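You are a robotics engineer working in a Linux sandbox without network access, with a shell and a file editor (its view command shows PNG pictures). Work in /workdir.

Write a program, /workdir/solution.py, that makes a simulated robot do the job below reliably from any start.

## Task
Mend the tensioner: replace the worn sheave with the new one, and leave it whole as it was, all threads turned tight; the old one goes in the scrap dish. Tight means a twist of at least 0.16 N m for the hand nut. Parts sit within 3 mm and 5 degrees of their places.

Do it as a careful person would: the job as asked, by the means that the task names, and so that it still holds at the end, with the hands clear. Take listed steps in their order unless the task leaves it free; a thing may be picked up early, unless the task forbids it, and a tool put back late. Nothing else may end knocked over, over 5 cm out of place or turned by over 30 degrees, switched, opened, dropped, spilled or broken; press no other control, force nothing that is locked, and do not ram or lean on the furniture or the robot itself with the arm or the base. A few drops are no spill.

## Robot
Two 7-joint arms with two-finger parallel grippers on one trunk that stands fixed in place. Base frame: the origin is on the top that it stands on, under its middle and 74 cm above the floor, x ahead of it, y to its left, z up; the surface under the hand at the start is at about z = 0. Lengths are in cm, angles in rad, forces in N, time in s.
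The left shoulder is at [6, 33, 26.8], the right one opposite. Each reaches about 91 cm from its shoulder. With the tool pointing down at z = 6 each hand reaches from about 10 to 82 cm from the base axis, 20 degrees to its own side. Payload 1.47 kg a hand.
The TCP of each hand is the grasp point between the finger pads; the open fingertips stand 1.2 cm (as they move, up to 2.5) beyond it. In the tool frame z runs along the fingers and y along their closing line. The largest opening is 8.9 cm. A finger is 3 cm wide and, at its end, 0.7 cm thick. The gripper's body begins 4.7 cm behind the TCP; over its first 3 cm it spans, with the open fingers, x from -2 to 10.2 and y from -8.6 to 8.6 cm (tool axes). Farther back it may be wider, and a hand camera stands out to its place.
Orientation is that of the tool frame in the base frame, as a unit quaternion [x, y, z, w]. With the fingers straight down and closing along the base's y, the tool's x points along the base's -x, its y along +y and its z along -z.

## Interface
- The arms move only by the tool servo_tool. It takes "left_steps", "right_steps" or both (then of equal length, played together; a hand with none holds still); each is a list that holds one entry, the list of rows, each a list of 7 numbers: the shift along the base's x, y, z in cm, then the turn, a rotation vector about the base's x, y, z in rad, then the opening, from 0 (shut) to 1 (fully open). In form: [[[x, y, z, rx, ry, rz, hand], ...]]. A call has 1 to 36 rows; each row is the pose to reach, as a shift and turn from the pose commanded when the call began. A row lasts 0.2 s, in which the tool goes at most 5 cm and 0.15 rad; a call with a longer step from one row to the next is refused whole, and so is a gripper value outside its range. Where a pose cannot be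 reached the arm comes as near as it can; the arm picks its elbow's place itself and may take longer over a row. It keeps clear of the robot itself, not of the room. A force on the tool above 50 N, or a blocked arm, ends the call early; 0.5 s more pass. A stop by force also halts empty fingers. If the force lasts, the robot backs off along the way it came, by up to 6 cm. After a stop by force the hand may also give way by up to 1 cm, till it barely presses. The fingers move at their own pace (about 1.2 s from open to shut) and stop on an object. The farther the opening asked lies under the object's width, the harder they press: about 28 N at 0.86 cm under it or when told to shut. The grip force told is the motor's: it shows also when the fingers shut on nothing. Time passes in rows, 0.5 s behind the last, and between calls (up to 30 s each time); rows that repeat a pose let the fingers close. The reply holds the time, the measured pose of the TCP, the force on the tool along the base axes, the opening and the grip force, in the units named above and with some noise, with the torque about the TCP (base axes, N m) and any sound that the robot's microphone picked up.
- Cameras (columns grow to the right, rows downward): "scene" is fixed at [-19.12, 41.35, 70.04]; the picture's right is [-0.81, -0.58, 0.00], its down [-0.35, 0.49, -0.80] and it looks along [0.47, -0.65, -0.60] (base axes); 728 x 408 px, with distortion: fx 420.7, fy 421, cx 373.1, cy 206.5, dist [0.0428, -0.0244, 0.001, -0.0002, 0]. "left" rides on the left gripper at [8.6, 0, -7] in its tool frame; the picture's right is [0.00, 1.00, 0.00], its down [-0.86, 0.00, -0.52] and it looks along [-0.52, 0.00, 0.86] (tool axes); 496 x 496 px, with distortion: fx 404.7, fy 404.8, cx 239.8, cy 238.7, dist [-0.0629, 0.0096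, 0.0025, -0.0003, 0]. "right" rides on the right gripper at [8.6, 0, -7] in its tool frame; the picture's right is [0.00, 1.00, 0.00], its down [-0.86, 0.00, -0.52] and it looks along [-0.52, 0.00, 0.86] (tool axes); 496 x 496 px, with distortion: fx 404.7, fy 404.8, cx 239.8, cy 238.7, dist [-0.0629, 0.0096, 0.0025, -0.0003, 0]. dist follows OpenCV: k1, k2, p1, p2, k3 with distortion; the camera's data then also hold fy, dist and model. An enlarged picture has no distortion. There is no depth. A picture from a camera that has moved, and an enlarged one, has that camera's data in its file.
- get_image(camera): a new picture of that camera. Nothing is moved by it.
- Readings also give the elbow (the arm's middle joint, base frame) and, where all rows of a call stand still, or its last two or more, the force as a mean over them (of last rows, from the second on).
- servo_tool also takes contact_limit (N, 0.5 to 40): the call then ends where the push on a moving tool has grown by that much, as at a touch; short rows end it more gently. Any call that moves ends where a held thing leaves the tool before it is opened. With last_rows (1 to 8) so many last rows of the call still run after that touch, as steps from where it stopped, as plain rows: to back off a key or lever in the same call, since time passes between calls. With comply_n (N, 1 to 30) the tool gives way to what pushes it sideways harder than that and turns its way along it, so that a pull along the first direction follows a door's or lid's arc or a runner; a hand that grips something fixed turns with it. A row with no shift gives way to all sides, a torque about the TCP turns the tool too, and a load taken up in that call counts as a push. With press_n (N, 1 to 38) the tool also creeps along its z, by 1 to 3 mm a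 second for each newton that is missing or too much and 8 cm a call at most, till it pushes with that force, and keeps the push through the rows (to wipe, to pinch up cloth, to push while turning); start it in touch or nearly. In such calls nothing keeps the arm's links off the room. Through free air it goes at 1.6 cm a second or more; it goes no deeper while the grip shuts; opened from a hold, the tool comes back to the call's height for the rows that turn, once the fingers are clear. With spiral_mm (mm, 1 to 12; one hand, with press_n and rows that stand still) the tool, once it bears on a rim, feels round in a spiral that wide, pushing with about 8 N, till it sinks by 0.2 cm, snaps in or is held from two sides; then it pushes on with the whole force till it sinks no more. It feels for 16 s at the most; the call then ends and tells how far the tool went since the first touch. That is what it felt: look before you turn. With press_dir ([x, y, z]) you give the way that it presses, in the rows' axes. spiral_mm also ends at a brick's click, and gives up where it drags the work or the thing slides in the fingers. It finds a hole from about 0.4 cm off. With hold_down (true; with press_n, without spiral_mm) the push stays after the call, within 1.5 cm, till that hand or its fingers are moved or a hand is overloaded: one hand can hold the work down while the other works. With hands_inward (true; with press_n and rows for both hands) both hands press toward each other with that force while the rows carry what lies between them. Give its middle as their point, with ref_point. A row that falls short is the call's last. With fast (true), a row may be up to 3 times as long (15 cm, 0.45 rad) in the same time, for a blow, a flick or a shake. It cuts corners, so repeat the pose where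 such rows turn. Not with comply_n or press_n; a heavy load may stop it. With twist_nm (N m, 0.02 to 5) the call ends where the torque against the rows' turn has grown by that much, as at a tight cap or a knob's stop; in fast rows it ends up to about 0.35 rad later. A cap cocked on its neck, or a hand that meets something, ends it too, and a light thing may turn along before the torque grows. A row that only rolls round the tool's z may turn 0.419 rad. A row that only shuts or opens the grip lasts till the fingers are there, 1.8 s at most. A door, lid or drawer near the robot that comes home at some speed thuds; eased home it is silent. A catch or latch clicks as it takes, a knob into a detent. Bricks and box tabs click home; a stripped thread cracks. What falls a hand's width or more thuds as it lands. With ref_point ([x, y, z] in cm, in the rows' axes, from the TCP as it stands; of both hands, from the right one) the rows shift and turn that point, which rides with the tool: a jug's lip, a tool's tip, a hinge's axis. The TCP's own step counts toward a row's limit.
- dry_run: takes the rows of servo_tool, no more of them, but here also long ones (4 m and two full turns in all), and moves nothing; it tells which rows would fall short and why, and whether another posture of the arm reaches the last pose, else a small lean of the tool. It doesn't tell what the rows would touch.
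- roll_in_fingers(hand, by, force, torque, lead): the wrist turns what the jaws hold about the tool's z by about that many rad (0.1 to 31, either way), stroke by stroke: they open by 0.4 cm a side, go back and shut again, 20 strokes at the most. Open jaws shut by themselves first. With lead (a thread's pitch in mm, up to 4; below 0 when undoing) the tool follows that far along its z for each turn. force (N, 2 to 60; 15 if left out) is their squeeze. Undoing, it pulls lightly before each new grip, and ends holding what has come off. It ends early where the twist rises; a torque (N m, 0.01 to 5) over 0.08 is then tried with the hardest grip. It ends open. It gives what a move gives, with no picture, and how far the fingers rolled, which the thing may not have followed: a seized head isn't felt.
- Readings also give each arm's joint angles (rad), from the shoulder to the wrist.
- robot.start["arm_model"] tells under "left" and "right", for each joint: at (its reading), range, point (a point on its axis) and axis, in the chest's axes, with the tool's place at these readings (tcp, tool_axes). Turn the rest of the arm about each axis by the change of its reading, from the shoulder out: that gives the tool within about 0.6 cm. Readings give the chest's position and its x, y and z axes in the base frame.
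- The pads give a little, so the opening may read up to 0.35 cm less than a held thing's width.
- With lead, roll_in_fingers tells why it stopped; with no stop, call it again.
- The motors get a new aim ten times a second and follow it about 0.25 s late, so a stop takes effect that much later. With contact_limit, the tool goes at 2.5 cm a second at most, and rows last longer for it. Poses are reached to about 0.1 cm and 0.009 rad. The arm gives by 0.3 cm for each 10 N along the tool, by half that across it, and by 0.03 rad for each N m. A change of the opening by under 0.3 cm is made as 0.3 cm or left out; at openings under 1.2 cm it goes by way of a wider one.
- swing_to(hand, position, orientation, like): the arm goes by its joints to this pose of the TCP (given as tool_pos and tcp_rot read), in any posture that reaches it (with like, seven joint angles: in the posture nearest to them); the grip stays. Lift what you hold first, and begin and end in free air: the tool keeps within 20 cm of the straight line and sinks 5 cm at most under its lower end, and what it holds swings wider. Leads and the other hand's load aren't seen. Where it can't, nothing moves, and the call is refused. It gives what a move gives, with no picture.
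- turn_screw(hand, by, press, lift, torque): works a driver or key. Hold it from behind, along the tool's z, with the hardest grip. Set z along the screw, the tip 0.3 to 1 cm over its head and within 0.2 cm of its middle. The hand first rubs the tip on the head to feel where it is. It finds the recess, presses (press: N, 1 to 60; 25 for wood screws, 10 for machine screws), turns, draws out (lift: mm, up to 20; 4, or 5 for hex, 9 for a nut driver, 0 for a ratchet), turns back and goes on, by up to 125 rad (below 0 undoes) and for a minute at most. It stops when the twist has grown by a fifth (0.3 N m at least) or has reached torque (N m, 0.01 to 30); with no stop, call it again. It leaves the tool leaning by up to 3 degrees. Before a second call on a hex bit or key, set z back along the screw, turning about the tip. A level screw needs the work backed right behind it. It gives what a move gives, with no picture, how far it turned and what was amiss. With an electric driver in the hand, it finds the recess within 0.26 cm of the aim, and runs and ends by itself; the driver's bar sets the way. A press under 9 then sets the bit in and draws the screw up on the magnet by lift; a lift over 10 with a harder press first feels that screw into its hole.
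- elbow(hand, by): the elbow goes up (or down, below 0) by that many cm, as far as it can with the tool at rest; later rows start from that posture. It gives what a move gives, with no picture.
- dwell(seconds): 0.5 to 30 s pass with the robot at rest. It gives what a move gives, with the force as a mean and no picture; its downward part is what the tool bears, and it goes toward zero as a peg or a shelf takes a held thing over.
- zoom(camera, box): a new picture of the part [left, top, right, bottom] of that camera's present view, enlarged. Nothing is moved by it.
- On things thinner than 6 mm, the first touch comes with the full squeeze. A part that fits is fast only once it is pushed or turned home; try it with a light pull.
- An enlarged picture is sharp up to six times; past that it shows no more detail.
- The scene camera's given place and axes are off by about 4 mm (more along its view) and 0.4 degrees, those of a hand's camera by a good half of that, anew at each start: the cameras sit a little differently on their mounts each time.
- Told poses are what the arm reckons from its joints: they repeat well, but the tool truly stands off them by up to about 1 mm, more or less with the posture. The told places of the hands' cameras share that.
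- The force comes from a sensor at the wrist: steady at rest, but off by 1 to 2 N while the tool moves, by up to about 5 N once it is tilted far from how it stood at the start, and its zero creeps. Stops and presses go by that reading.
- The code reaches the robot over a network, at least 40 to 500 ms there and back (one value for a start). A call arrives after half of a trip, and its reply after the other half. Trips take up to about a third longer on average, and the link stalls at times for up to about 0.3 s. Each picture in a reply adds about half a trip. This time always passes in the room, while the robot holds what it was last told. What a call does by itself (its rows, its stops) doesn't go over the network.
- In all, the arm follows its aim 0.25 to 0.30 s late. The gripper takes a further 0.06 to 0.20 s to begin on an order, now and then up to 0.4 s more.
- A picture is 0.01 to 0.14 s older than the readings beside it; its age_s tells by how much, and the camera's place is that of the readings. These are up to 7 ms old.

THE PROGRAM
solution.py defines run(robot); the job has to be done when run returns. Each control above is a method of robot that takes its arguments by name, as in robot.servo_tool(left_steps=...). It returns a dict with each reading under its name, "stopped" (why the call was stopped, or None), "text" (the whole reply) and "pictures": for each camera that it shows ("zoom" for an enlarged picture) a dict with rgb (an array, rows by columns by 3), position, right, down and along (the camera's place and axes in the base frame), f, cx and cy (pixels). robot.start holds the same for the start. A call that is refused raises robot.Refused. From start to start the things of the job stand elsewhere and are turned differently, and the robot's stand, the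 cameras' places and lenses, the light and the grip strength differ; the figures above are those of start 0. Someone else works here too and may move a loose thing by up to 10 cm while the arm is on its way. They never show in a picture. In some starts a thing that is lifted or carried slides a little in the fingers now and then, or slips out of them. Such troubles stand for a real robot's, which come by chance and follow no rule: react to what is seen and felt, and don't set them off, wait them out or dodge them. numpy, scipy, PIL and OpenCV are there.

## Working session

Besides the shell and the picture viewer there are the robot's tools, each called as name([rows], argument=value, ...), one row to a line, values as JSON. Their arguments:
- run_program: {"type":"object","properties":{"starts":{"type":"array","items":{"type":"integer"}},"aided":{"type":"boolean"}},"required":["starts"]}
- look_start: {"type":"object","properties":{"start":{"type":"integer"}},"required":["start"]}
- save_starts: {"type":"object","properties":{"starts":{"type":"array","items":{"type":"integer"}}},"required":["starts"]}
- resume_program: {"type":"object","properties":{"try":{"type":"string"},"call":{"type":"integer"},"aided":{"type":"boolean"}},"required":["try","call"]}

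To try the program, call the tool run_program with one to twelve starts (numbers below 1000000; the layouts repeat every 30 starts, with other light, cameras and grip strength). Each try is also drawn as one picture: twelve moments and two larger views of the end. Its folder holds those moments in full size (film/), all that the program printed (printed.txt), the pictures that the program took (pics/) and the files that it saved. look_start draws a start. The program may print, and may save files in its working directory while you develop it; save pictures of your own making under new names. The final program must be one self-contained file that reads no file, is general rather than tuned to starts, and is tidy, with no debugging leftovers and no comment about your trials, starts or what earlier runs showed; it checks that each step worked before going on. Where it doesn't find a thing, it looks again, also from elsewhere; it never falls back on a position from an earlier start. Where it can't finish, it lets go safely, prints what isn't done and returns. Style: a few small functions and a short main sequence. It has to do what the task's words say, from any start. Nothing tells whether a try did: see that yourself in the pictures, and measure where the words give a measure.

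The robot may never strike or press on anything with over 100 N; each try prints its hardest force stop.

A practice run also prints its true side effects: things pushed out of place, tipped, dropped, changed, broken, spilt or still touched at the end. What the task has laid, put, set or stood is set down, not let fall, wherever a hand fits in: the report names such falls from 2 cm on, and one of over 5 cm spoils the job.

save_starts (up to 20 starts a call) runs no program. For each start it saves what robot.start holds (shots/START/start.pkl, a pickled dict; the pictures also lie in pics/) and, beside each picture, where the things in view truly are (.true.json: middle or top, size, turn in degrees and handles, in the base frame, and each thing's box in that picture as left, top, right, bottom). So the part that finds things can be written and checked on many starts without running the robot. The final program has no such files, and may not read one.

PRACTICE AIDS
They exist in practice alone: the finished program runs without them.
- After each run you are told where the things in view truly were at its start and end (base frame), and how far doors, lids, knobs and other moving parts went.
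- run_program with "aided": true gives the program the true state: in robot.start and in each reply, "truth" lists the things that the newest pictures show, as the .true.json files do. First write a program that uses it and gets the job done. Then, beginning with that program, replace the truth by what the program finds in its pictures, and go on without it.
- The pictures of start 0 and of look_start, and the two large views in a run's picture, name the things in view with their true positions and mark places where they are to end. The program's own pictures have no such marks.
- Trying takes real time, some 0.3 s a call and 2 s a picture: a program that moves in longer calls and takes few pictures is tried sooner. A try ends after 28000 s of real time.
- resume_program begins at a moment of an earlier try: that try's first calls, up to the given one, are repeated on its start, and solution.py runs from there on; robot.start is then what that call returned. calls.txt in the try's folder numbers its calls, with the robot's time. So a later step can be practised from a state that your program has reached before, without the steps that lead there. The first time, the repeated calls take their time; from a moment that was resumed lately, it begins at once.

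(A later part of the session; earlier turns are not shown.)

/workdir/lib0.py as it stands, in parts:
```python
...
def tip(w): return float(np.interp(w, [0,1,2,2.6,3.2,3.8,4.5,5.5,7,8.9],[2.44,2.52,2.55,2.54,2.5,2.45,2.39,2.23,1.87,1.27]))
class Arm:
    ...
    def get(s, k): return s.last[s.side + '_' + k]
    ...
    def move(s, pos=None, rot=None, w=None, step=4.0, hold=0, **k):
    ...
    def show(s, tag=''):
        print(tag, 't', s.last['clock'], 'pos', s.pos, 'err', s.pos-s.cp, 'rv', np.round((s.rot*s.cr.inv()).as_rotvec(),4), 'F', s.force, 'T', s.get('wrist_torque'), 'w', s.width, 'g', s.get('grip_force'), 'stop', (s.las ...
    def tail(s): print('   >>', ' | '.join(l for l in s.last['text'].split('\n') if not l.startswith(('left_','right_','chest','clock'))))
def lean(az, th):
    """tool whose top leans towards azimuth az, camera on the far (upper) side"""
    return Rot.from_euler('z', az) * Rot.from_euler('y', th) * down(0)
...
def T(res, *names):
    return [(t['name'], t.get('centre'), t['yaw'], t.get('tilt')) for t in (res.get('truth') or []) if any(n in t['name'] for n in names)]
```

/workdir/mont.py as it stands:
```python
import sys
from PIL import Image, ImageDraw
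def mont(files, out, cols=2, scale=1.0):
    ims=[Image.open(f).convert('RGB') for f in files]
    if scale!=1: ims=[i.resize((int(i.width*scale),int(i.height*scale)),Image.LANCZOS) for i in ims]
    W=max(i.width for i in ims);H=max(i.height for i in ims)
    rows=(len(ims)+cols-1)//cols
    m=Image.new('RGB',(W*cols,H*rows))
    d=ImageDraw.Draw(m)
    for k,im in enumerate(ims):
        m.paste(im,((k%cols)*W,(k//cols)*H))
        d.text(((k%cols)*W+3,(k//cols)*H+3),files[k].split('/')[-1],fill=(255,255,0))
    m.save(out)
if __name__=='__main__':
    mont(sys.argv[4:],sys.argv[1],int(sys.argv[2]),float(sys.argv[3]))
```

View /tmp/a.png

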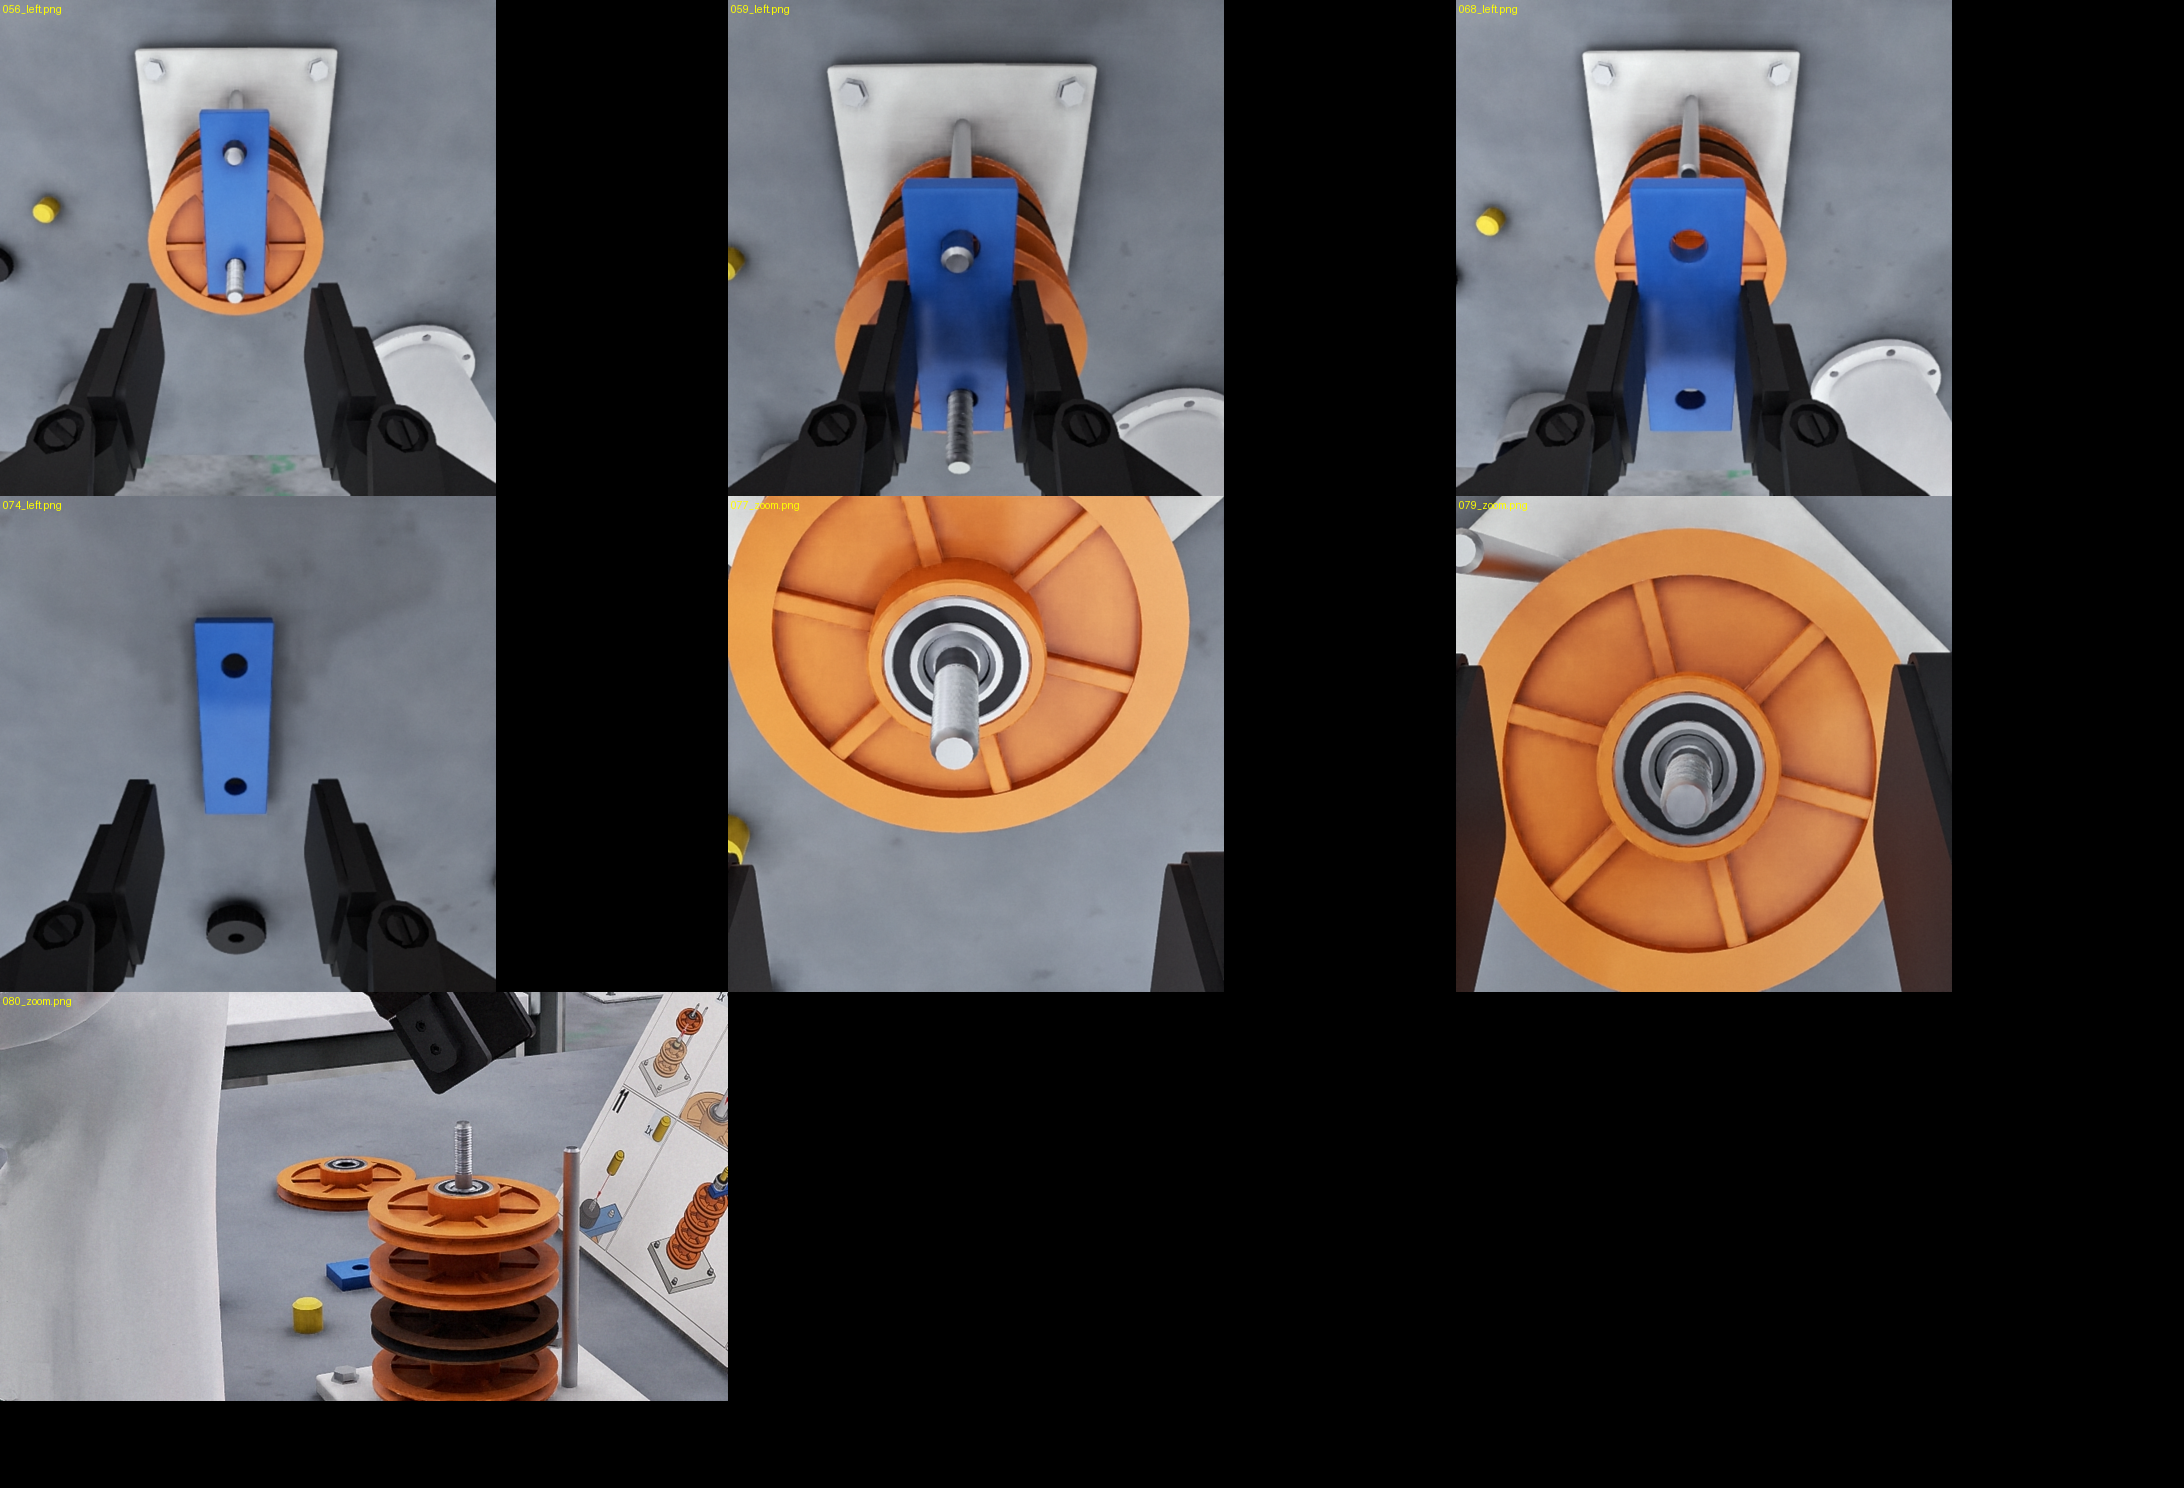

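```bash
cd /workdir; cat > e6.py <<'EOF'
def run(robot):
    a = Arm(robot,'left')
    az = np.radians(135); th=0.62
    R = lean(az, th)
    def J(t): a.show(t)
    def Z(box=[140,200,340,400], *n):
        z = robot.zoom(camera='left', box=box); print(T(z,*n)); return z
    def go(p, w, **k):
        """p: where the lower finger corner is to be"""
        return a.move(np.array(p) - R.apply([-1.35,0,tip(w)+0.1]), R, **k)
    def corner(w): return a.pos + R.apply([-1.5,0,tip(w)])
    # table touch
    go([38,-2,19],3.2); a.move(w=3.2); go([38,-2,1],3.2); go([38,-2,-0.6],3.2,step=0.08,contact_limit=2); J('table'); print('corner',corner(3.2))
    go([38,-2,19],3.2)
    for name, z0, w, park in (('sheave',11.1,3.2,[44,10]),('spacer',9.4,2.0,[30,-3]),('sheave',8.4,3.2,[42,0]),('spacer',6.7,2.0,[35,-3]),('worn',5.7,3.2,[22,-2.5+16])):
        a.move(w=w+1.0); go([28,-15,17],w); Z([140,200,340,400],name)
        go([28,-15,z0+1.4],w, step=0.4, contact_limit=4); J('above'); 
        go([28,-15,z0-0.5],w, step=0.08, contact_limit=2); J('touch'); print('corner',corner(w+1.0))
        a.z(a.cp[2]+0.15); a.move(w=w-1); J('grip'); Z([140,200,340,400],name)
        robot.zoom(camera='scene', box=[290,130,380,230])
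        zc = corner(w)[2]
        while corner(w)[2] < 16.6:
            a.z(a.cp[2]+1.5, step=0.25, contact_limit=10); J('  lift')
            if a.last['stopped']: return
        Z([140,200,340,400],name)
        if name=='worn': return
        go([*park,18],w); go([*park,2],w); go([*park,-0.3],w,step=0.1,contact_limit=2); J('set'); print('corner',corner(w))
        a.move(w=w+1); Z([140,200,340,400],name); go([*park,18],w)
EOF
cat lib0.py e6.py > solution.py
```

```text
(no output)
```

resume_program(try="runs/009_start17", call=65, aided=true)

```text
start 17: the program ran to its end; ended at 479 s after 109 calls; force stops 0; side effects: sheave worn is still touched; picture: runs/010_start17/film.png
truly, at the start (base frame, cm): line sheave middle [28.0, -15.0, 3.1], turned -90.0 degrees; new sheave middle [35.3, 22.3, 0.9], turned -141.0 degrees; line sheave middle [28.0, -15.0, 8.5], turned -90.0 degrees; line sheave middle [28.0, -15.0, 11.2], turned -90.0 degrees; guard link middle [30.8, -15.0, 12.4], turned -90.0 degrees; hand nut middle [28.0, -15.0, 13.7], turned -90.0 degrees; thread cap middle [28.0, -15.0, 15.3], turned -90.0 degrees; worn sheave middle [28.0, -15.0, 5.8], turned -90.0 degrees; scrap dish inside top [29.0, -50.0, 0.4], turned -90.0 degrees; leaflet middle [52.4, -10.9, 13.3], turned -94.0 degrees; scrap dish middle [29.0, -50.0, 1.5], turned -90.0 degrees
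truly, at the end (base frame, cm): line sheave middle [28.0, -15.0, 3.1], turned -90.0 degrees; brass spacer middle [28.0, -15.0, 4.5], turned -90.0 degrees; new sheave middle [35.3, 22.3, 0.9], turned -141.0 degrees; brass spacer middle [35.0, -3.0, 0.5], turned -90.0 degrees; line sheave middle [41.6, 0.2, 0.9], turned -87.0 degrees; brass spacer middle [29.9, -3.1, 0.5], turned -90.0 degrees; line sheave middle [42.9, 10.0, 0.9], turned -87.0 degrees; guard link middle [33.0, 5.9, 0.4], turned -90.0 degrees; hand nut middle [19.9, 6.0, 0.7], turned -90.0 degrees; thread cap middle [25.0, 0.0, 0.8], turned -90.0 degrees; worn sheave middle [28.1, -15.0, 17.8], turned -90.0 degrees; scrap dish inside top [29.0, -50.0, 0.4], turned -90.0 degrees; leaflet middle [54.2, -11.6, 13.3], turned -99.0 degrees; scrap dish middle [29.0, -50.0, 1.5], turned -90.0 degrees
   ] rv [ 0.    -0.002  0.002] F [ 0.3 -0.5 -0.1] T [0.02, -0.01, 0.01] w 2.2 g 27.4 stop 
  lift t 435.4 pos [ 27.66 -14.64  20.27] err [-0.028  0.048  0.06 ] rv [ 0.    -0.002  0.002] F [ 0.5 -0.4 -0.1] T [0.01, 0.01, 0.0] w 2.2 g 28.3 stop 
[('brass spacer', [28.0, -15.0, 17.7], -90.0, 0)]
set t 445.4 pos [34.71 -2.64  2.97] err [0.022 0.048 0.   ] rv [ 0.001 -0.003 -0.001] F [ 0.4 -0.4  0.2] T [0.01, -0.01, 0.01] w 2.2 g 26.9 stop stopped in row 22 (left hand): the force on the tool changed
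corner [34.894 -2.824  0.023]
[('brass spacer', [35.0, -3.0, 0.5], -90.0, 0)]
[('worn sheave', [28.0, -15.0, 5.8], -90.0, 0)]
above t 457.7 pos [ 27.73 -14.72   9.96] err [ 0.021 -0.011 -0.04 ] rv [-0.002 -0.    -0.004] F [ 0.4 -0.6  0.2] T [0.05, 0.0, 0.01] w 4.2 g 0.0 stop 
touch t 462.1 pos [ 27.68 -14.7    8.61] err [-0.029  0.009  0.   ] rv [ 0.001  0.001 -0.004] F [ 0.5 -0.4  0.9] T [0.04, 0.04, -0.01] w 4.2 g 0.0 stop stopped in row 19 (left hand): the force on the tool changed
corner [ 27.809 -14.829   5.772]
grip t 464.2 pos [ 27.67 -14.69   8.75] err [-0.039  0.019 -0.01 ] rv [-0.001  0.002 -0.004] F [ 0.4 -0.1  0.1] T [0.01, 0.0, -0.01] w 3.41 g 27.5 stop 
[('worn sheave', [28.0, -15.0, 5.8], -90.0, 0)]
  lift t 466.1 pos [ 27.69 -14.7   10.25] err [-0.019  0.009 -0.01 ] rv [ 0.001  0.001 -0.005] F [ 0.3 -0.6 -0.4] T [0.04, -0.01, 0.02] w 3.41 g 28.0 stop 
  lift t 467.9 pos [ 27.72 -14.67  11.82] err [0.011 0.039 0.06 ] rv [ 0.001  0.001 -0.005] F [ 0.4 -0.4 -0.8] T [0.01, -0.02, -0.01] w 3.41 g 27.6 stop 
  lift t 469.7 pos [ 27.7  -14.69  13.25] err [-0.009  0.019 -0.01 ] rv [-0.001  0.002 -0.004] F [ 0.4 -0.6 -0.7] T [0.03, -0.01, 0.01] w 3.41 g 28.3 stop 
  lift t 471.4 pos [ 27.71 -14.67  14.76] err [0.001 0.039 0.   ] rv [-0.001  0.002 -0.004] F [ 0.3 -0.4 -0.3] T [0.02, 0.0, 0.0] w 3.41 g 27.4 stop 
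  lift t 473.2 pos [ 27.72 -14.67  16.32] err [0.011 0.039 0.06 ] rv [-0.001  0.002 -0.004] F [ 0.4 -0.5 -0.8] T [0.01, -0.02, 0.0] w 3.41 g 27.9 stop 
  lift t 475.1 pos [ 27.77 -14.67  17.8 ] err [0.061 0.039 0.04 ] rv [-0.001  0.002 -0.004] F [ 0.7 -0.4 -0.6] T [0.01, 0.04, -0.03] w 3.41 g 27.5 stop 
  lift t 476.9 pos [ 27.7  -14.69  19.26] err [-0.009  0.019  0.   ] rv [-0.001  0.002 -0.004] F [ 0.6 -0.7 -0.6] T [0.04, 0.01, 0.01] w 3.41 g 27.9 stop 
  lift t 478.7 pos [ 27.76 -14.67  20.81] err [0.051 0.039 0.05 ] rv [-0.002 -0.    -0.004] F [ 0.3 -0.4 -0.6] T [0.0, -0.03, 0.0] w 3.41 g 27.9 stop 
[('worn sheave', [28.1, -15.0, 17.8], -90.0, 0)]
```

```bash
cd /workdir; grep -v "lift" runs/010_start17/printed.txt | cut -c1-170; python3 mont.py /tmp/a.png 4 0.8 $(python3 -c "
import glob
from PIL import Image
fs=[f for f in sorted(glob.glob('runs/010_start17/pics/*.png')) if Image.open(f).size[0]==496 and int(f.split('/')[-1][:3])>80]
print(' '.join(fs[:4]+fs[4:8]+fs[12:]))")
```

```text
table t 308.2 pos [37.71 -1.69  2.86] err [0.001 0.019 0.   ] rv [ 0.    -0.001 -0.004] F [ 0.3 -0.5  0.7] T [0.05, 0.01, 0.03] w 3.2 g 0.1 stop stopped in row 16 (left h
corner [37.874 -1.854 -0.046]
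[('line sheave', [28.0, -15.0, 3.1], -90.0, 0), ('new sheave', [35.3, 22.3, 0.9], -141.0, 0), ('line sheave', [28.0, -15.0, 8.5], -90.0, 0), ('line sheave', [28.0, -15.0,
above t 315.8 pos [ 27.72 -14.66  15.39] err [ 0.011  0.049 -0.01 ] rv [ 0.001 -0.003 -0.001] F [ 0.5 -0.6  0.2] T [0.04, 0.01, 0.02] w 4.2 g 0.0 stop 
touch t 320.4 pos [ 27.71 -14.74  14.01] err [ 0.001 -0.031  0.   ] rv [ 0.001 -0.003 -0.001] F [ 0.2 -0.3  1. ] T [0.04, 0.02, 0.02] w 4.2 g 0.0 stop stopped in row 20 (
corner [ 27.839 -14.869  11.172]
grip t 322.5 pos [ 27.72 -14.71  14.17] err [ 0.011 -0.001  0.01 ] rv [ 0.001 -0.003 -0.001] F [ 0.5 -0.2  0.6] T [0.05, 0.01, 0.02] w 3.41 g 27.6 stop 
[('line sheave', [28.0, -15.0, 3.1], -90.0, 0), ('new sheave', [35.3, 22.3, 0.9], -141.0, 0), ('line sheave', [28.0, -15.0, 8.5], -90.0, 0), ('line sheave', [28.0, -15.0,
[('line sheave', [28.0, -15.0, 3.1], -90.0, 0), ('new sheave', [35.3, 22.3, 0.9], -141.0, 0), ('line sheave', [28.0, -15.0, 8.5], -90.0, 0), ('line sheave', [27.9, -15.0,
set t 334.5 pos [43.68 10.26  5.11] err [-0.029 -0.031  0.21 ] rv [-0.001 -0.001 -0.002] F [ 0.5 -0.6  0.9] T [0.08, 0.04, 0.02] w 3.41 g 27.6 stop stopped in row 2 (left
corner [43.844 10.096  2.204]
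[('line sheave', [28.0, -15.0, 3.1], -90.0, 0), ('new sheave', [35.3, 22.3, 0.9], -141.0, 0), ('line sheave', [28.0, -15.0, 8.5], -90.0, 0), ('line sheave', [42.9, 10.0, 
[('brass spacer', [28.0, -15.0, 9.9], -90.0, 0)]
above t 345.2 pos [ 27.69 -14.69  13.99] err [ 0.002 -0.002  0.249] rv [ 0.002 -0.001 -0.   ] F [ 0.4 -0.6  0.3] T [0.04, 0.01, 0.03] w 3.0 g 0.0 stop 
touch t 350.6 pos [ 27.71 -14.73  12.28] err [ 0.022 -0.042  0.   ] rv [ 0.003 -0.002  0.   ] F [ 0.4 -0.6  1.3] T [0.1, 0.03, 0.03] w 3.0 g 0.1 stop stopped in row 24 (l
corner [ 27.879 -14.899   9.363]
grip t 352.7 pos [ 27.69 -14.7   12.41] err [ 0.002 -0.012 -0.02 ] rv [ 0.002 -0.001 -0.   ] F [ 0.8 -0.1  0.5] T [0.06, 0.01, 0.03] w 2.2 g 27.7 stop 
[('brass spacer', [28.0, -15.0, 9.9], -90.0, 0)]
[('brass spacer', [27.9, -15.0, 17.4], -90.0, 0)]
set t 369.8 pos [29.66 -2.71  2.98] err [-0.028 -0.022 -0.   ] rv [ 0.002 -0.001 -0.   ] F [ 0.3 -0.7  0.3] T [0.05, 0.02, 0.02] w 2.2 g 28.1 stop stopped in row 21 (left
corner [29.844 -2.894  0.033]
[('brass spacer', [29.9, -3.1, 0.5], -90.0, 0)]
[('line sheave', [28.0, -15.0, 3.1], -90.0, 0), ('new sheave', [35.3, 22.3, 0.9], -141.0, 0), ('line sheave', [28.0, -15.0, 8.5], -90.0, 0), ('line sheave', [42.9, 10.0, 
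above t 380.2 pos [ 27.7  -14.72  12.68] err [-0.009 -0.011 -0.02 ] rv [ 0.003  0.003 -0.001] F [ 0.3 -0.6  0.2] T [0.04, 0.01, 0.02] w 4.2 g 0.0 stop 
touch t 384.8 pos [ 27.74 -14.72  11.32] err [ 0.031 -0.011  0.   ] rv [ 0.003  0.003 -0.001] F [ 0.6 -0.4  0.7] T [0.04, 0.06, -0.01] w 4.2 g 0.0 stop stopped in row 20 
corner [ 27.869 -14.849   8.482]
grip t 387.0 pos [ 27.71 -14.71  11.48] err [ 0.001 -0.001  0.01 ] rv [ 0.001  0.002 -0.001] F [ 0.6 -0.8  0.2] T [0.04, 0.05, 0.0] w 3.41 g 27.1 stop 
[('line sheave', [28.0, -15.0, 3.1], -90.0, 0), ('new sheave', [35.3, 22.3, 0.9], -141.0, 0), ('line sheave', [28.0, -15.0, 8.5], -90.0, 0), ('line sheave', [42.9, 10.0, 
[('line sheave', [28.0, -15.0, 3.1], -90.0, 0), ('new sheave', [35.3, 22.3, 0.9], -141.0, 0), ('line sheave', [28.0, -15.1, 17.5], -90.0, 0), ('line sheave', [42.9, 10.0,
set t 403.4 pos [41.74  0.37  4.91] err [0.031 0.079 0.01 ] rv [-0.001 -0.001 -0.002] F [-0.3 -0.3 -0.3] T [0.03, 0.01, 0.02] w 3.41 g 28.0 stop stopped in row 2 (left ha
corner [41.904  0.206  2.004]
[('line sheave', [28.0, -15.0, 3.1], -90.0, 0), ('new sheave', [35.3, 22.3, 0.9], -141.0, 0), ('line sheave', [41.6, 0.2, 0.9], -87.0, 0), ('line sheave', [42.9, 10.0, 0.
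[('brass spacer', [28.0, -15.0, 7.2], -90.0, 0)]
above t 415.7 pos [ 27.67 -14.66  11.05] err [-0.018  0.028  0.009] rv [ 0.001 -0.003 -0.001] F [ 0.2 -0.5  0.2] T [0.03, -0.02, 0.02] w 3.0 g 0.0 stop 
touch t 420.6 pos [ 27.67 -14.67   9.56] err [-0.018  0.018  0.   ] rv [ 0.001 -0.003 -0.001] F [ 0.1 -0.4  1. ] T [0.05, -0.01, 0.02] w 3.0 g 0.1 stop stopped in row 22 
corner [ 27.839 -14.839   6.643]
grip t 422.8 pos [ 27.68 -14.64   9.67] err [-0.008  0.048 -0.04 ] rv [ 0.001 -0.003 -0.001] F [ 0.4 -0.3  0.1] T [0.0, -0.01, 0.01] w 2.2 g 27.4 stop 
[('brass spacer', [28.0, -15.0, 7.2], -90.0, 0)]
[('brass spacer', [28.0, -15.0, 17.7], -90.0, 0)]
set t 445.4 pos [34.71 -2.64  2.97] err [0.022 0.048 0.   ] rv [ 0.001 -0.003 -0.001] F [ 0.4 -0.4  0.2] T [0.01, -0.01, 0.01] w 2.2 g 26.9 stop stopped in row 22 (left h
corner [34.894 -2.824  0.023]
[('brass spacer', [35.0, -3.0, 0.5], -90.0, 0)]
[('worn sheave', [28.0, -15.0, 5.8], -90.0, 0)]
above t 457.7 pos [ 27.73 -14.72   9.96] err [ 0.021 -0.011 -0.04 ] rv [-0.002 -0.    -0.004] F [ 0.4 -0.6  0.2] T [0.05, 0.0, 0.01] w 4.2 g 0.0 stop 
touch t 462.1 pos [ 27.68 -14.7    8.61] err [-0.029  0.009  0.   ] rv [ 0.001  0.001 -0.004] F [ 0.5 -0.4  0.9] T [0.04, 0.04, -0.01] w 4.2 g 0.0 stop stopped in row 19 
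corner [ 27.809 -14.829   5.772]
grip t 464.2 pos [ 27.67 -14.69   8.75] err [-0.039  0.019 -0.01 ] rv [-0.001  0.002 -0.004] F [ 0.4 -0.1  0.1] T [0.01, 0.0, -0.01] w 3.41 g 27.5 stop 
[('worn sheave', [28.0, -15.0, 5.8], -90.0, 0)]
[('worn sheave', [28.1, -15.0, 17.8], -90.0, 0)]
```

View /tmp/a.png

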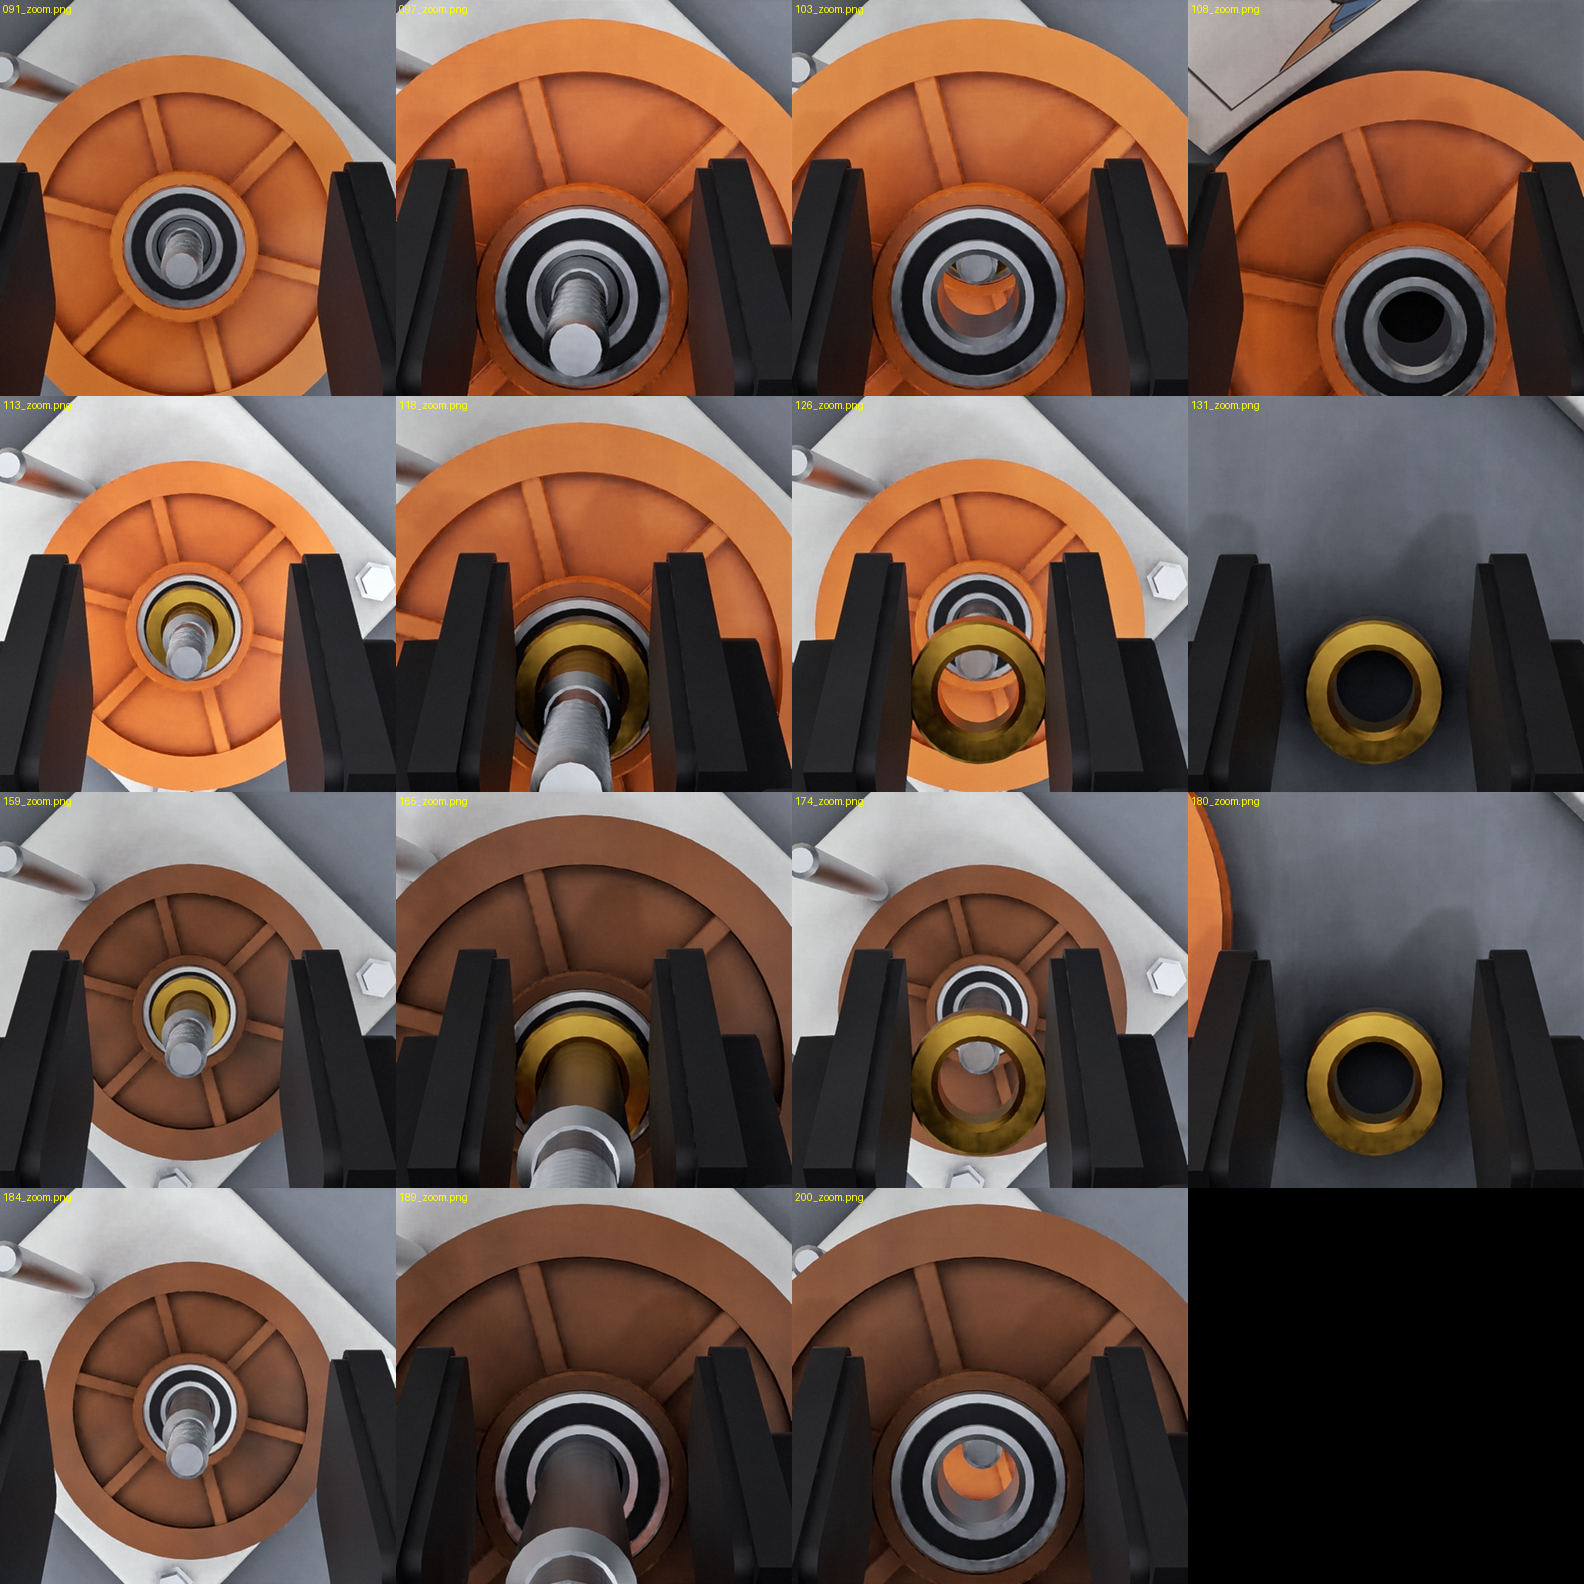

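```bash
cd /workdir; tail -1 runs/010_start17/calls.txt; cat > e7.py <<'EOF'
def run(robot):
    a = Arm(robot,'left'); a.grip=2.2/8.9
    az = np.radians(135); th=0.62
    R = lean(az, th)
    def J(t): a.show(t)
    def Z(box=[140,200,340,400], *n):
        z = robot.zoom(camera='left', box=box); print(T(z,*n)); return z
    def go(p, w, **k):
        return a.move(np.array(p) - R.apply([-1.35,0,tip(w)+0.1]), R, **k)
    def corner(w): return a.pos + R.apply([-1.5,0,tip(w)])
    z=robot.zoom(camera='left', box=[0,0,496,496]); print({k:v for k,v in z['pictures']['zoom'].items() if k!='rgb'})
    for dx,dy in ((0,0),(0.1,0.1),(-0.1,0.1),(0.18,0.18),(-0.18,0.18),(0.25,-0.25)):
        go([28+dx,-15+dy,17],3.2, hold=2); print('--- offset',dx,dy, T(robot.zoom(camera='left', box=[140,200,340,400]),'worn'))
        go([28+dx,-15+dy,9],3.2, step=0.25, contact_limit=5); J('  down'); print('  corner',corner(3.2), T(robot.zoom(camera='left', box=[140,200,340,400]),'worn'))
        a.z(20.5, step=0.5)
EOF
cat lib0.py e7.py > solution.py
```

```text
174 478.7 s zoom
```

resume_program(try="runs/010_start17", call=174, aided=true)

```text
start 17: the program ran to its end; ended at 535 s after 31 calls; force stops 0; side effects: sheave worn is still touched; picture: runs/011_start17/film.png
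truly, at the start (base frame, cm): line sheave middle [28.0, -15.0, 3.1], turned -90.0 degrees; new sheave middle [35.3, 22.3, 0.9], turned -141.0 degrees; line sheave middle [28.0, -15.0, 8.5], turned -90.0 degrees; line sheave middle [28.0, -15.0, 11.2], turned -90.0 degrees; guard link middle [30.8, -15.0, 12.4], turned -90.0 degrees; hand nut middle [28.0, -15.0, 13.7], turned -90.0 degrees; thread cap middle [28.0, -15.0, 15.3], turned -90.0 degrees; worn sheave middle [28.0, -15.0, 5.8], turned -90.0 degrees; scrap dish inside top [29.0, -50.0, 0.4], turned -90.0 degrees; leaflet middle [52.4, -10.9, 13.3], turned -94.0 degrees; scrap dish middle [29.0, -50.0, 1.5], turned -90.0 degrees
truly, at the end (base frame, cm): line sheave middle [28.0, -15.0, 3.1], turned -90.0 degrees; brass spacer middle [28.0, -15.0, 4.5], turned -90.0 degrees; new sheave middle [35.3, 22.3, 0.9], turned -141.0 degrees; brass spacer middle [35.0, -3.0, 0.5], turned -90.0 degrees; line sheave middle [41.6, 0.2, 0.9], turned -87.0 degrees; brass spacer middle [29.9, -3.1, 0.5], turned -90.0 degrees; line sheave middle [42.9, 10.0, 0.9], turned -87.0 degrees; guard link middle [33.0, 5.9, 0.4], turned -90.0 degrees; thread cap middle [25.0, 0.0, 0.8], turned -90.0 degrees; worn sheave middle [28.3, -15.4, 17.7], turned -90.0 degrees; scrap dish inside top [29.0, -50.0, 0.4], turned -90.0 degrees; leaflet middle [54.2, -11.6, 13.3], turned -99.0 degrees; scrap dish middle [29.0, -50.0, 1.5], turned -90.0 degrees
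{'position': array([ 29.85, -16.75,  31.41]), 'right': array([-0.71 , -0.704,  0.001]), 'down': array([-0.702,  0.708, -0.076]), 'along': array([ 0.053, -0.054, -0.997]), 'f': 385.5, 'cx': 239.1, 'cy': 240.0, 'age_s': 0.026}
--- offset 0 0 [('worn sheave', [27.9, -15.1, 16.9], -90.0, 0)]
  down t 484.5 pos [ 27.75 -14.73  15.65] err [ 0.041 -0.021  0.   ] rv [0.001 0.002 0.005] F [ 0.1  0.  -0.6] T [0.09, 0.02, 0.02] w 3.41 g 27.3 stop stopped in row 19 (left hand): the force on the tool changed
  corner [ 27.914 -14.894  12.744] [('worn sheave', [28.0, -15.1, 12.7], -90.0, 1)]
--- offset 0.1 0.1 [('worn sheave', [28.0, -14.9, 17.0], -90.0, 1)]
  down t 495.6 pos [ 27.72 -14.68  11.94] err [-0.089 -0.071  0.04 ] rv [-0.001  0.001  0.003] F [ 0.6 -0.5 -0.4] T [0.03, 0.03, -0.01] w 3.41 g 28.2 stop 
  corner [ 27.884 -14.844   9.034] [('worn sheave', [28.0, -15.0, 9.0], -90.0, 3)]
--- offset -0.1 0.1 [('worn sheave', [27.9, -15.0, 17.0], -90.0, 1)]
  down t 508.3 pos [ 27.63 -14.66  12.06] err [ 0.021 -0.051  0.16 ] rv [-0.003 -0.003  0.005] F [ 3.5 -1.6  0.6] T [0.02, -0.05, 0.0] w 3.41 g 27.6 stop 
  corner [ 27.794 -14.824   9.154] [('worn sheave', [28.0, -15.0, 9.1], -90.0, 0)]
--- offset 0.18 0.18 [('worn sheave', [28.1, -14.9, 17.0], -90.0, 1)]
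  down t 518.3 pos [ 27.81 -14.66  15.74] err [-0.079 -0.131  0.   ] rv [-0.002  0.001  0.005] F [ 0.2 -0.5 -0.2] T [0.02, 0.04, -0.02] w 3.41 g 28.6 stop stopped in row 20 (left hand): the force on the tool changed
  corner [ 27.974 -14.824  12.834] [('worn sheave', [28.1, -15.0, 12.8], -90.0, 1)]
--- offset -0.18 0.18 [('worn sheave', [27.8, -14.9, 17.0], -90.0, 1)]
  down t 527.5 pos [ 27.63 -14.59  14.76] err [ 0.101 -0.061 -0.   ] rv [-0.008 -0.007  0.008] F [ 3.  -1.9 -0.3] T [-0.03, -0.05, -0.01] w 3.41 g 27.9 stop stopped in row 24 (left hand): the force on the tool changed
  corner [ 27.794 -14.754  11.854] [('worn sheave', [28.0, -15.0, 11.8], -89.0, 2)]
--- offset 0.25 -0.25 [('worn sheave', [28.2, -15.4, 16.9], -90.0, 3)]
  down t 533.6 pos [ 27.94 -14.99  19.06] err [-0.019 -0.031  0.   ] rv [0.001 0.002 0.004] F [ 0.3 -0.6 -0.6] T [0.03, -0.01, 0.0] w 3.41 g 28.0 stop stopped in row 6 (left hand): the force on the tool changed 
  corner [ 28.104 -15.154  16.154] [('worn sheave', [28.2, -15.4, 16.1], -90.0, 1)]
```

```bash
cd /workdir; cat > vis0.py <<'EOF'
import numpy as np, cv2, json
from PIL import Image
from scipy.optimize import least_squares
from scipy.spatial.transform import Rotation as Rot
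np.set_printoptions(precision=3, suppress=True, linewidth=200)
def load(f):
    p=json.load(open(f.replace('.png','.json'))); p['rgb']=np.array(Image.open(f).convert('RGB')); return p
class View:
    def __init__(s,p,off=np.zeros(3)):
        s.rgb=p['rgb'].astype(np.float32); s.axes=np.array([p['right'],p['down'],p['along']]); s.o=np.array(p['position'])+off@s.axes
        s.f=p['f']; s.c=np.array([p['cx'],p['cy']])
    def project(s,P):
        c=(P-s.o)@s.axes.T; return c[...,:2]/c[...,2:]*s.f+s.c
    def ground(s,px,z):
        d=np.concatenate([(np.asarray(px,float)-s.c)/s.f,np.ones(np.shape(px)[:-1]+(1,))],-1)@s.axes
        return s.o+d*((z-s.o[2])/d[...,2:])
    def sample(s,P):
        q=s.project(P).astype(np.float32); return cv2.remap(s.rgb,q[...,0],q[...,1],cv2.INTER_LINEAR)
def polar(v,c,rmax,dr=0.005):
    a=np.linspace(0,2*np.pi,240,endpoint=False)[:,None]; r=np.arange(0,rmax,dr)[None]
    P=np.stack([c[0]+r*np.cos(a),c[1]+r*np.sin(a),c[2]+0*r*a],-1); return v.sample(P)
EOF
cat > t1.py <<'EOF'
from vis0 import *
from scipy.optimize import minimize
from scipy.signal import find_peaks
def study(f,c,rmax,rmin=0.3):
    v=View(load(f))
    def cost(x):
        g=np.linalg.norm(np.diff(polar(v,[x[0],x[1],c[2]],rmax,0.015).mean(0),axis=0),axis=1)[int(rmin/0.015):]; return -(g**2).sum()
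    best=min(((cost([c[0]+i,c[1]+j]),c[0]+i,c[1]+j) for i in np.arange(-.4,.41,.05) for j in np.arange(-.4,.41,.05)))
    x=minimize(cost,best[1:],method='Nelder-Mead',options=dict(initial_simplex=np.array(best[1:])+[[0,0],[.03,0],[0,.03]])).x
    pol=polar(v,[*x,c[2]],rmax); g=np.linalg.norm(np.diff(np.median(pol,0),axis=0),axis=1)
    g=cv2.GaussianBlur(g[None],(0,0),1.5)[0]
    pk,_=find_peaks(g,prominence=0.8)
    print(f[-12:],x,'cam',v.o,[(round((k+.5)*.005,3),round(float(g[k]),1)) for k in pk])
    return pol
R='runs/010_start17/pics/'
ims=[study(R+'091_zoom.png',[28,-15,12.12],2.0,0.8),study(R+'184_zoom.png',[28,-15,6.7],2.0,0.8),study(R+'108_zoom.png',[42.9,10,1.8],2.0),study(R+'131_zoom.png',[29.9,-3.1,0.9],2.0),study(R+'180_zoom.png',[35,-3,0.9],2.0)]
study(R+'184_zoom.png',[28,-15,5.8],4.9,3);study(R+'159_zoom.png',[28,-15,5.8],4.9,3);study(R+'113_zoom.png',[28,-15,8.5],4.9,3)
ims.append(study('runs/007_start17/pics/022_zoom.png',[28,-15,14.4],2.0))
ims.append(study('runs/004_start0/pics/067_zoom.png',[28,-15,16.1],2.0)[:, :400])
ims.append(study('runs/009_start17/pics/079_zoom.png',[28,-15,15.4],0.45,0.2)); ims[-1]=np.pad(ims[-1],((0,0),(0,400-ims[-1].shape[1]),(0,0)))
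Image.fromarray(np.vstack([np.hstack(ims[:4]),np.hstack(ims[4:])]).astype(np.uint8)).save('/tmp/a.png')
EOF
python3 t1.py
```

```text
091_zoom.png [ 28.197 -14.842] cam [ 29.72 -16.86  30.54] [(np.float64(0.098), 3.5), (np.float64(0.138), 6.0), (np.float64(0.202), 3.0), (np.float64(0.288), 3.9), (np.float64(0.332), 15.0), (np.float64(0.392), 15.0), (np.float64(0.438), 15.0), (np.float64(0.532), 2.3), (np.float64(0.608), 14.8), (np.float64(0.642), 16.2), (np.float64(0.738), 15.8), (np.float64(0.888), 20.9), (np.float64(1.218), 23.1), (np.float64(1.362), 14.0), (np.float64(1.428), 12.7), (np.float64(1.658), 3.8), (np.float64(1.708), 5.3)]
184_zoom.png [ 28.17  -14.833] cam [ 29.81 -16.81  30.44] [(np.float64(0.062), 2.1), (np.float64(0.248), 4.4), (np.float64(0.602), 2.4), (np.float64(0.738), 24.7), (np.float64(0.883), 24.8), (np.float64(1.218), 30.1), (np.float64(1.372), 23.6), (np.float64(1.432), 7.7), (np.float64(1.713), 4.8)]
108_zoom.png [43.112 10.19 ] cam [45.77  8.21 15.73] [(np.float64(0.458), 8.4), (np.float64(0.642), 11.9), (np.float64(0.732), 11.4), (np.float64(0.893), 19.8), (np.float64(1.208), 20.5), (np.float64(1.368), 7.2), (np.float64(1.428), 10.5), (np.float64(1.668), 6.5), (np.float64(1.723), 3.6), (np.float64(1.788), 2.0)]
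131_zoom.png [30.111 -2.888] cam [31.74 -4.82 13.62] [(np.float64(0.588), 6.6), (np.float64(0.652), 6.7), (np.float64(0.742), 17.6), (np.float64(1.058), 14.0), (np.float64(1.108), 6.5), (np.float64(1.768), 5.9)]
180_zoom.png [35.207 -2.857] cam [36.77 -4.72 13.59] [(np.float64(0.588), 8.6), (np.float64(0.648), 7.3), (np.float64(0.742), 20.2), (np.float64(1.058), 12.7), (np.float64(1.102), 6.8), (np.float64(1.792), 4.3)]
184_zoom.png [ 28.165 -14.826] cam [ 29.81 -16.81  30.44] [(np.float64(0.612), 2.7), (np.float64(0.668), 9.1), (np.float64(0.692), 9.3), (np.float64(0.728), 10.3), (np.float64(0.858), 7.7), (np.float64(0.922), 17.0), (np.float64(1.208), 18.6), (np.float64(1.282), 7.0), (np.float64(1.322), 7.1), (np.float64(1.432), 11.8), (np.float64(1.758), 4.6), (np.float64(3.622), 15.0), (np.float64(4.538), 21.4)]
159_zoom.png [ 28.191 -14.778] cam [ 29.73 -16.73  30.52] [(np.float64(0.168), 2.2), (np.float64(0.633), 5.0), (np.float64(0.702), 5.7), (np.float64(0.972), 3.2), (np.float64(1.098), 3.7), (np.float64(1.172), 12.7), (np.float64(1.203), 12.5), (np.float64(1.318), 6.4), (np.float64(1.438), 14.4), (np.float64(1.748), 3.0), (np.float64(3.618), 11.8), (np.float64(4.532), 17.5), (np.float64(4.612), 2.0), (np.float64(4.668), 2.9), (np.float64(4.768), 1.5), (np.float64(4.878), 2.0)]
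113_zoom.png [ 28.156 -14.822] cam [ 29.77 -16.81  30.77] [(np.float64(0.062), 3.7), (np.float64(0.128), 3.1), (np.float64(0.258), 5.2), (np.float64(0.598), 8.5), (np.float64(0.938), 3.0), (np.float64(1.068), 2.7), (np.float64(1.172), 10.6), (np.float64(1.218), 13.2), (np.float64(1.238), 12.9), (np.float64(1.282), 8.3), (np.float64(1.318), 7.4), (np.float64(1.358), 6.1), (np.float64(1.438), 10.1), (np.float64(1.768), 4.0), (np.float64(3.462), 2.3), (np.float64(3.542), 3.5), (np.float64(3.622), 18.2), (np.float64(4.542), 12.3), (np.float64(4.833), 3.2)]
022_zoom.png [ 28.262 -14.916] cam [ 34.16 -21.08  27.94] [(np.float64(0.038), 2.5), (np.float64(0.092), 2.4), (np.float64(0.272), 5.2), (np.float64(0.418), 35.2), (np.float64(1.698), 10.3), (np.float64(1.798), 4.0)]
067_zoom.png [ 27.842 -15.159] cam [ 21.36 -15.09  27.05] [(np.float64(0.588), 4.4), (np.float64(0.788), 34.3), (np.float64(1.278), 1.8), (np.float64(1.443), 5.8), (np.float64(1.812), 2.8)]
079_zoom.png [ 28.237 -14.852] cam [ 30.22 -17.28  30.57] [(np.float64(0.298), 10.8), (np.float64(0.372), 6.7), (np.float64(0.432), 7.2)]
```

View /tmp/a.png

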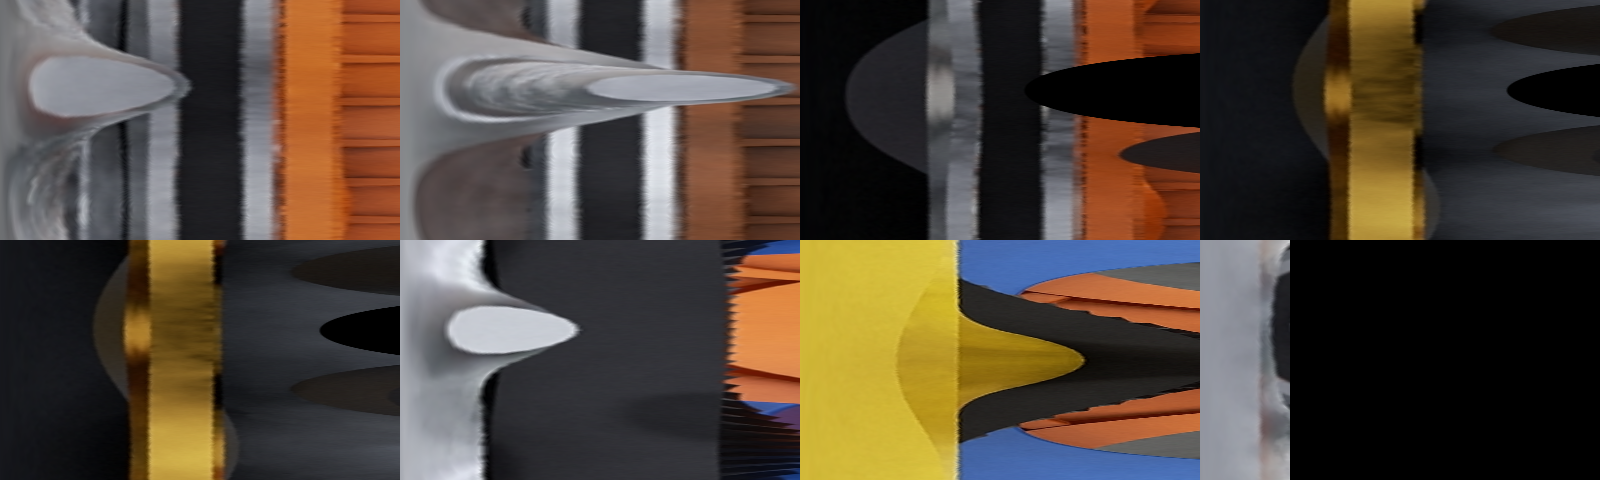

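```bash
cd /workdir; cat > e8.py <<'EOF'
def run(robot):
    for side,sy,sg in (('left',33,1),('right',-33,-1)):
        a = Arm(robot,side)
        a.z(45)
        rad = np.arctan2(a.cp[1]-sy, a.cp[0]-6)+np.pi
        j7 = a.get('joint angles')[6]
        turn = (0-rad - sg*j7 + np.pi)%(2*np.pi)-np.pi + sg*j7
        print(side, 'turn', turn, a.get('joint angles'), a.get('elbow'))
        for t in np.sign(turn)*np.linspace(2.7,-2.7,8):
            a.move(rot=lean(rad+t,0), hold=1); a.show()
            robot.zoom(camera=side, box=[0,0,496,496])
        a.move(rot=lean(rad,0)); print(a.get('joint angles'), a.get('elbow'))
        a.last=robot.elbow(hand=side, by=20); a.tail(); a.show(); print(a.get('joint angles'), a.get('elbow'))
EOF
cat lib0.py e8.py > solution.py
```

```text
(no output)
```

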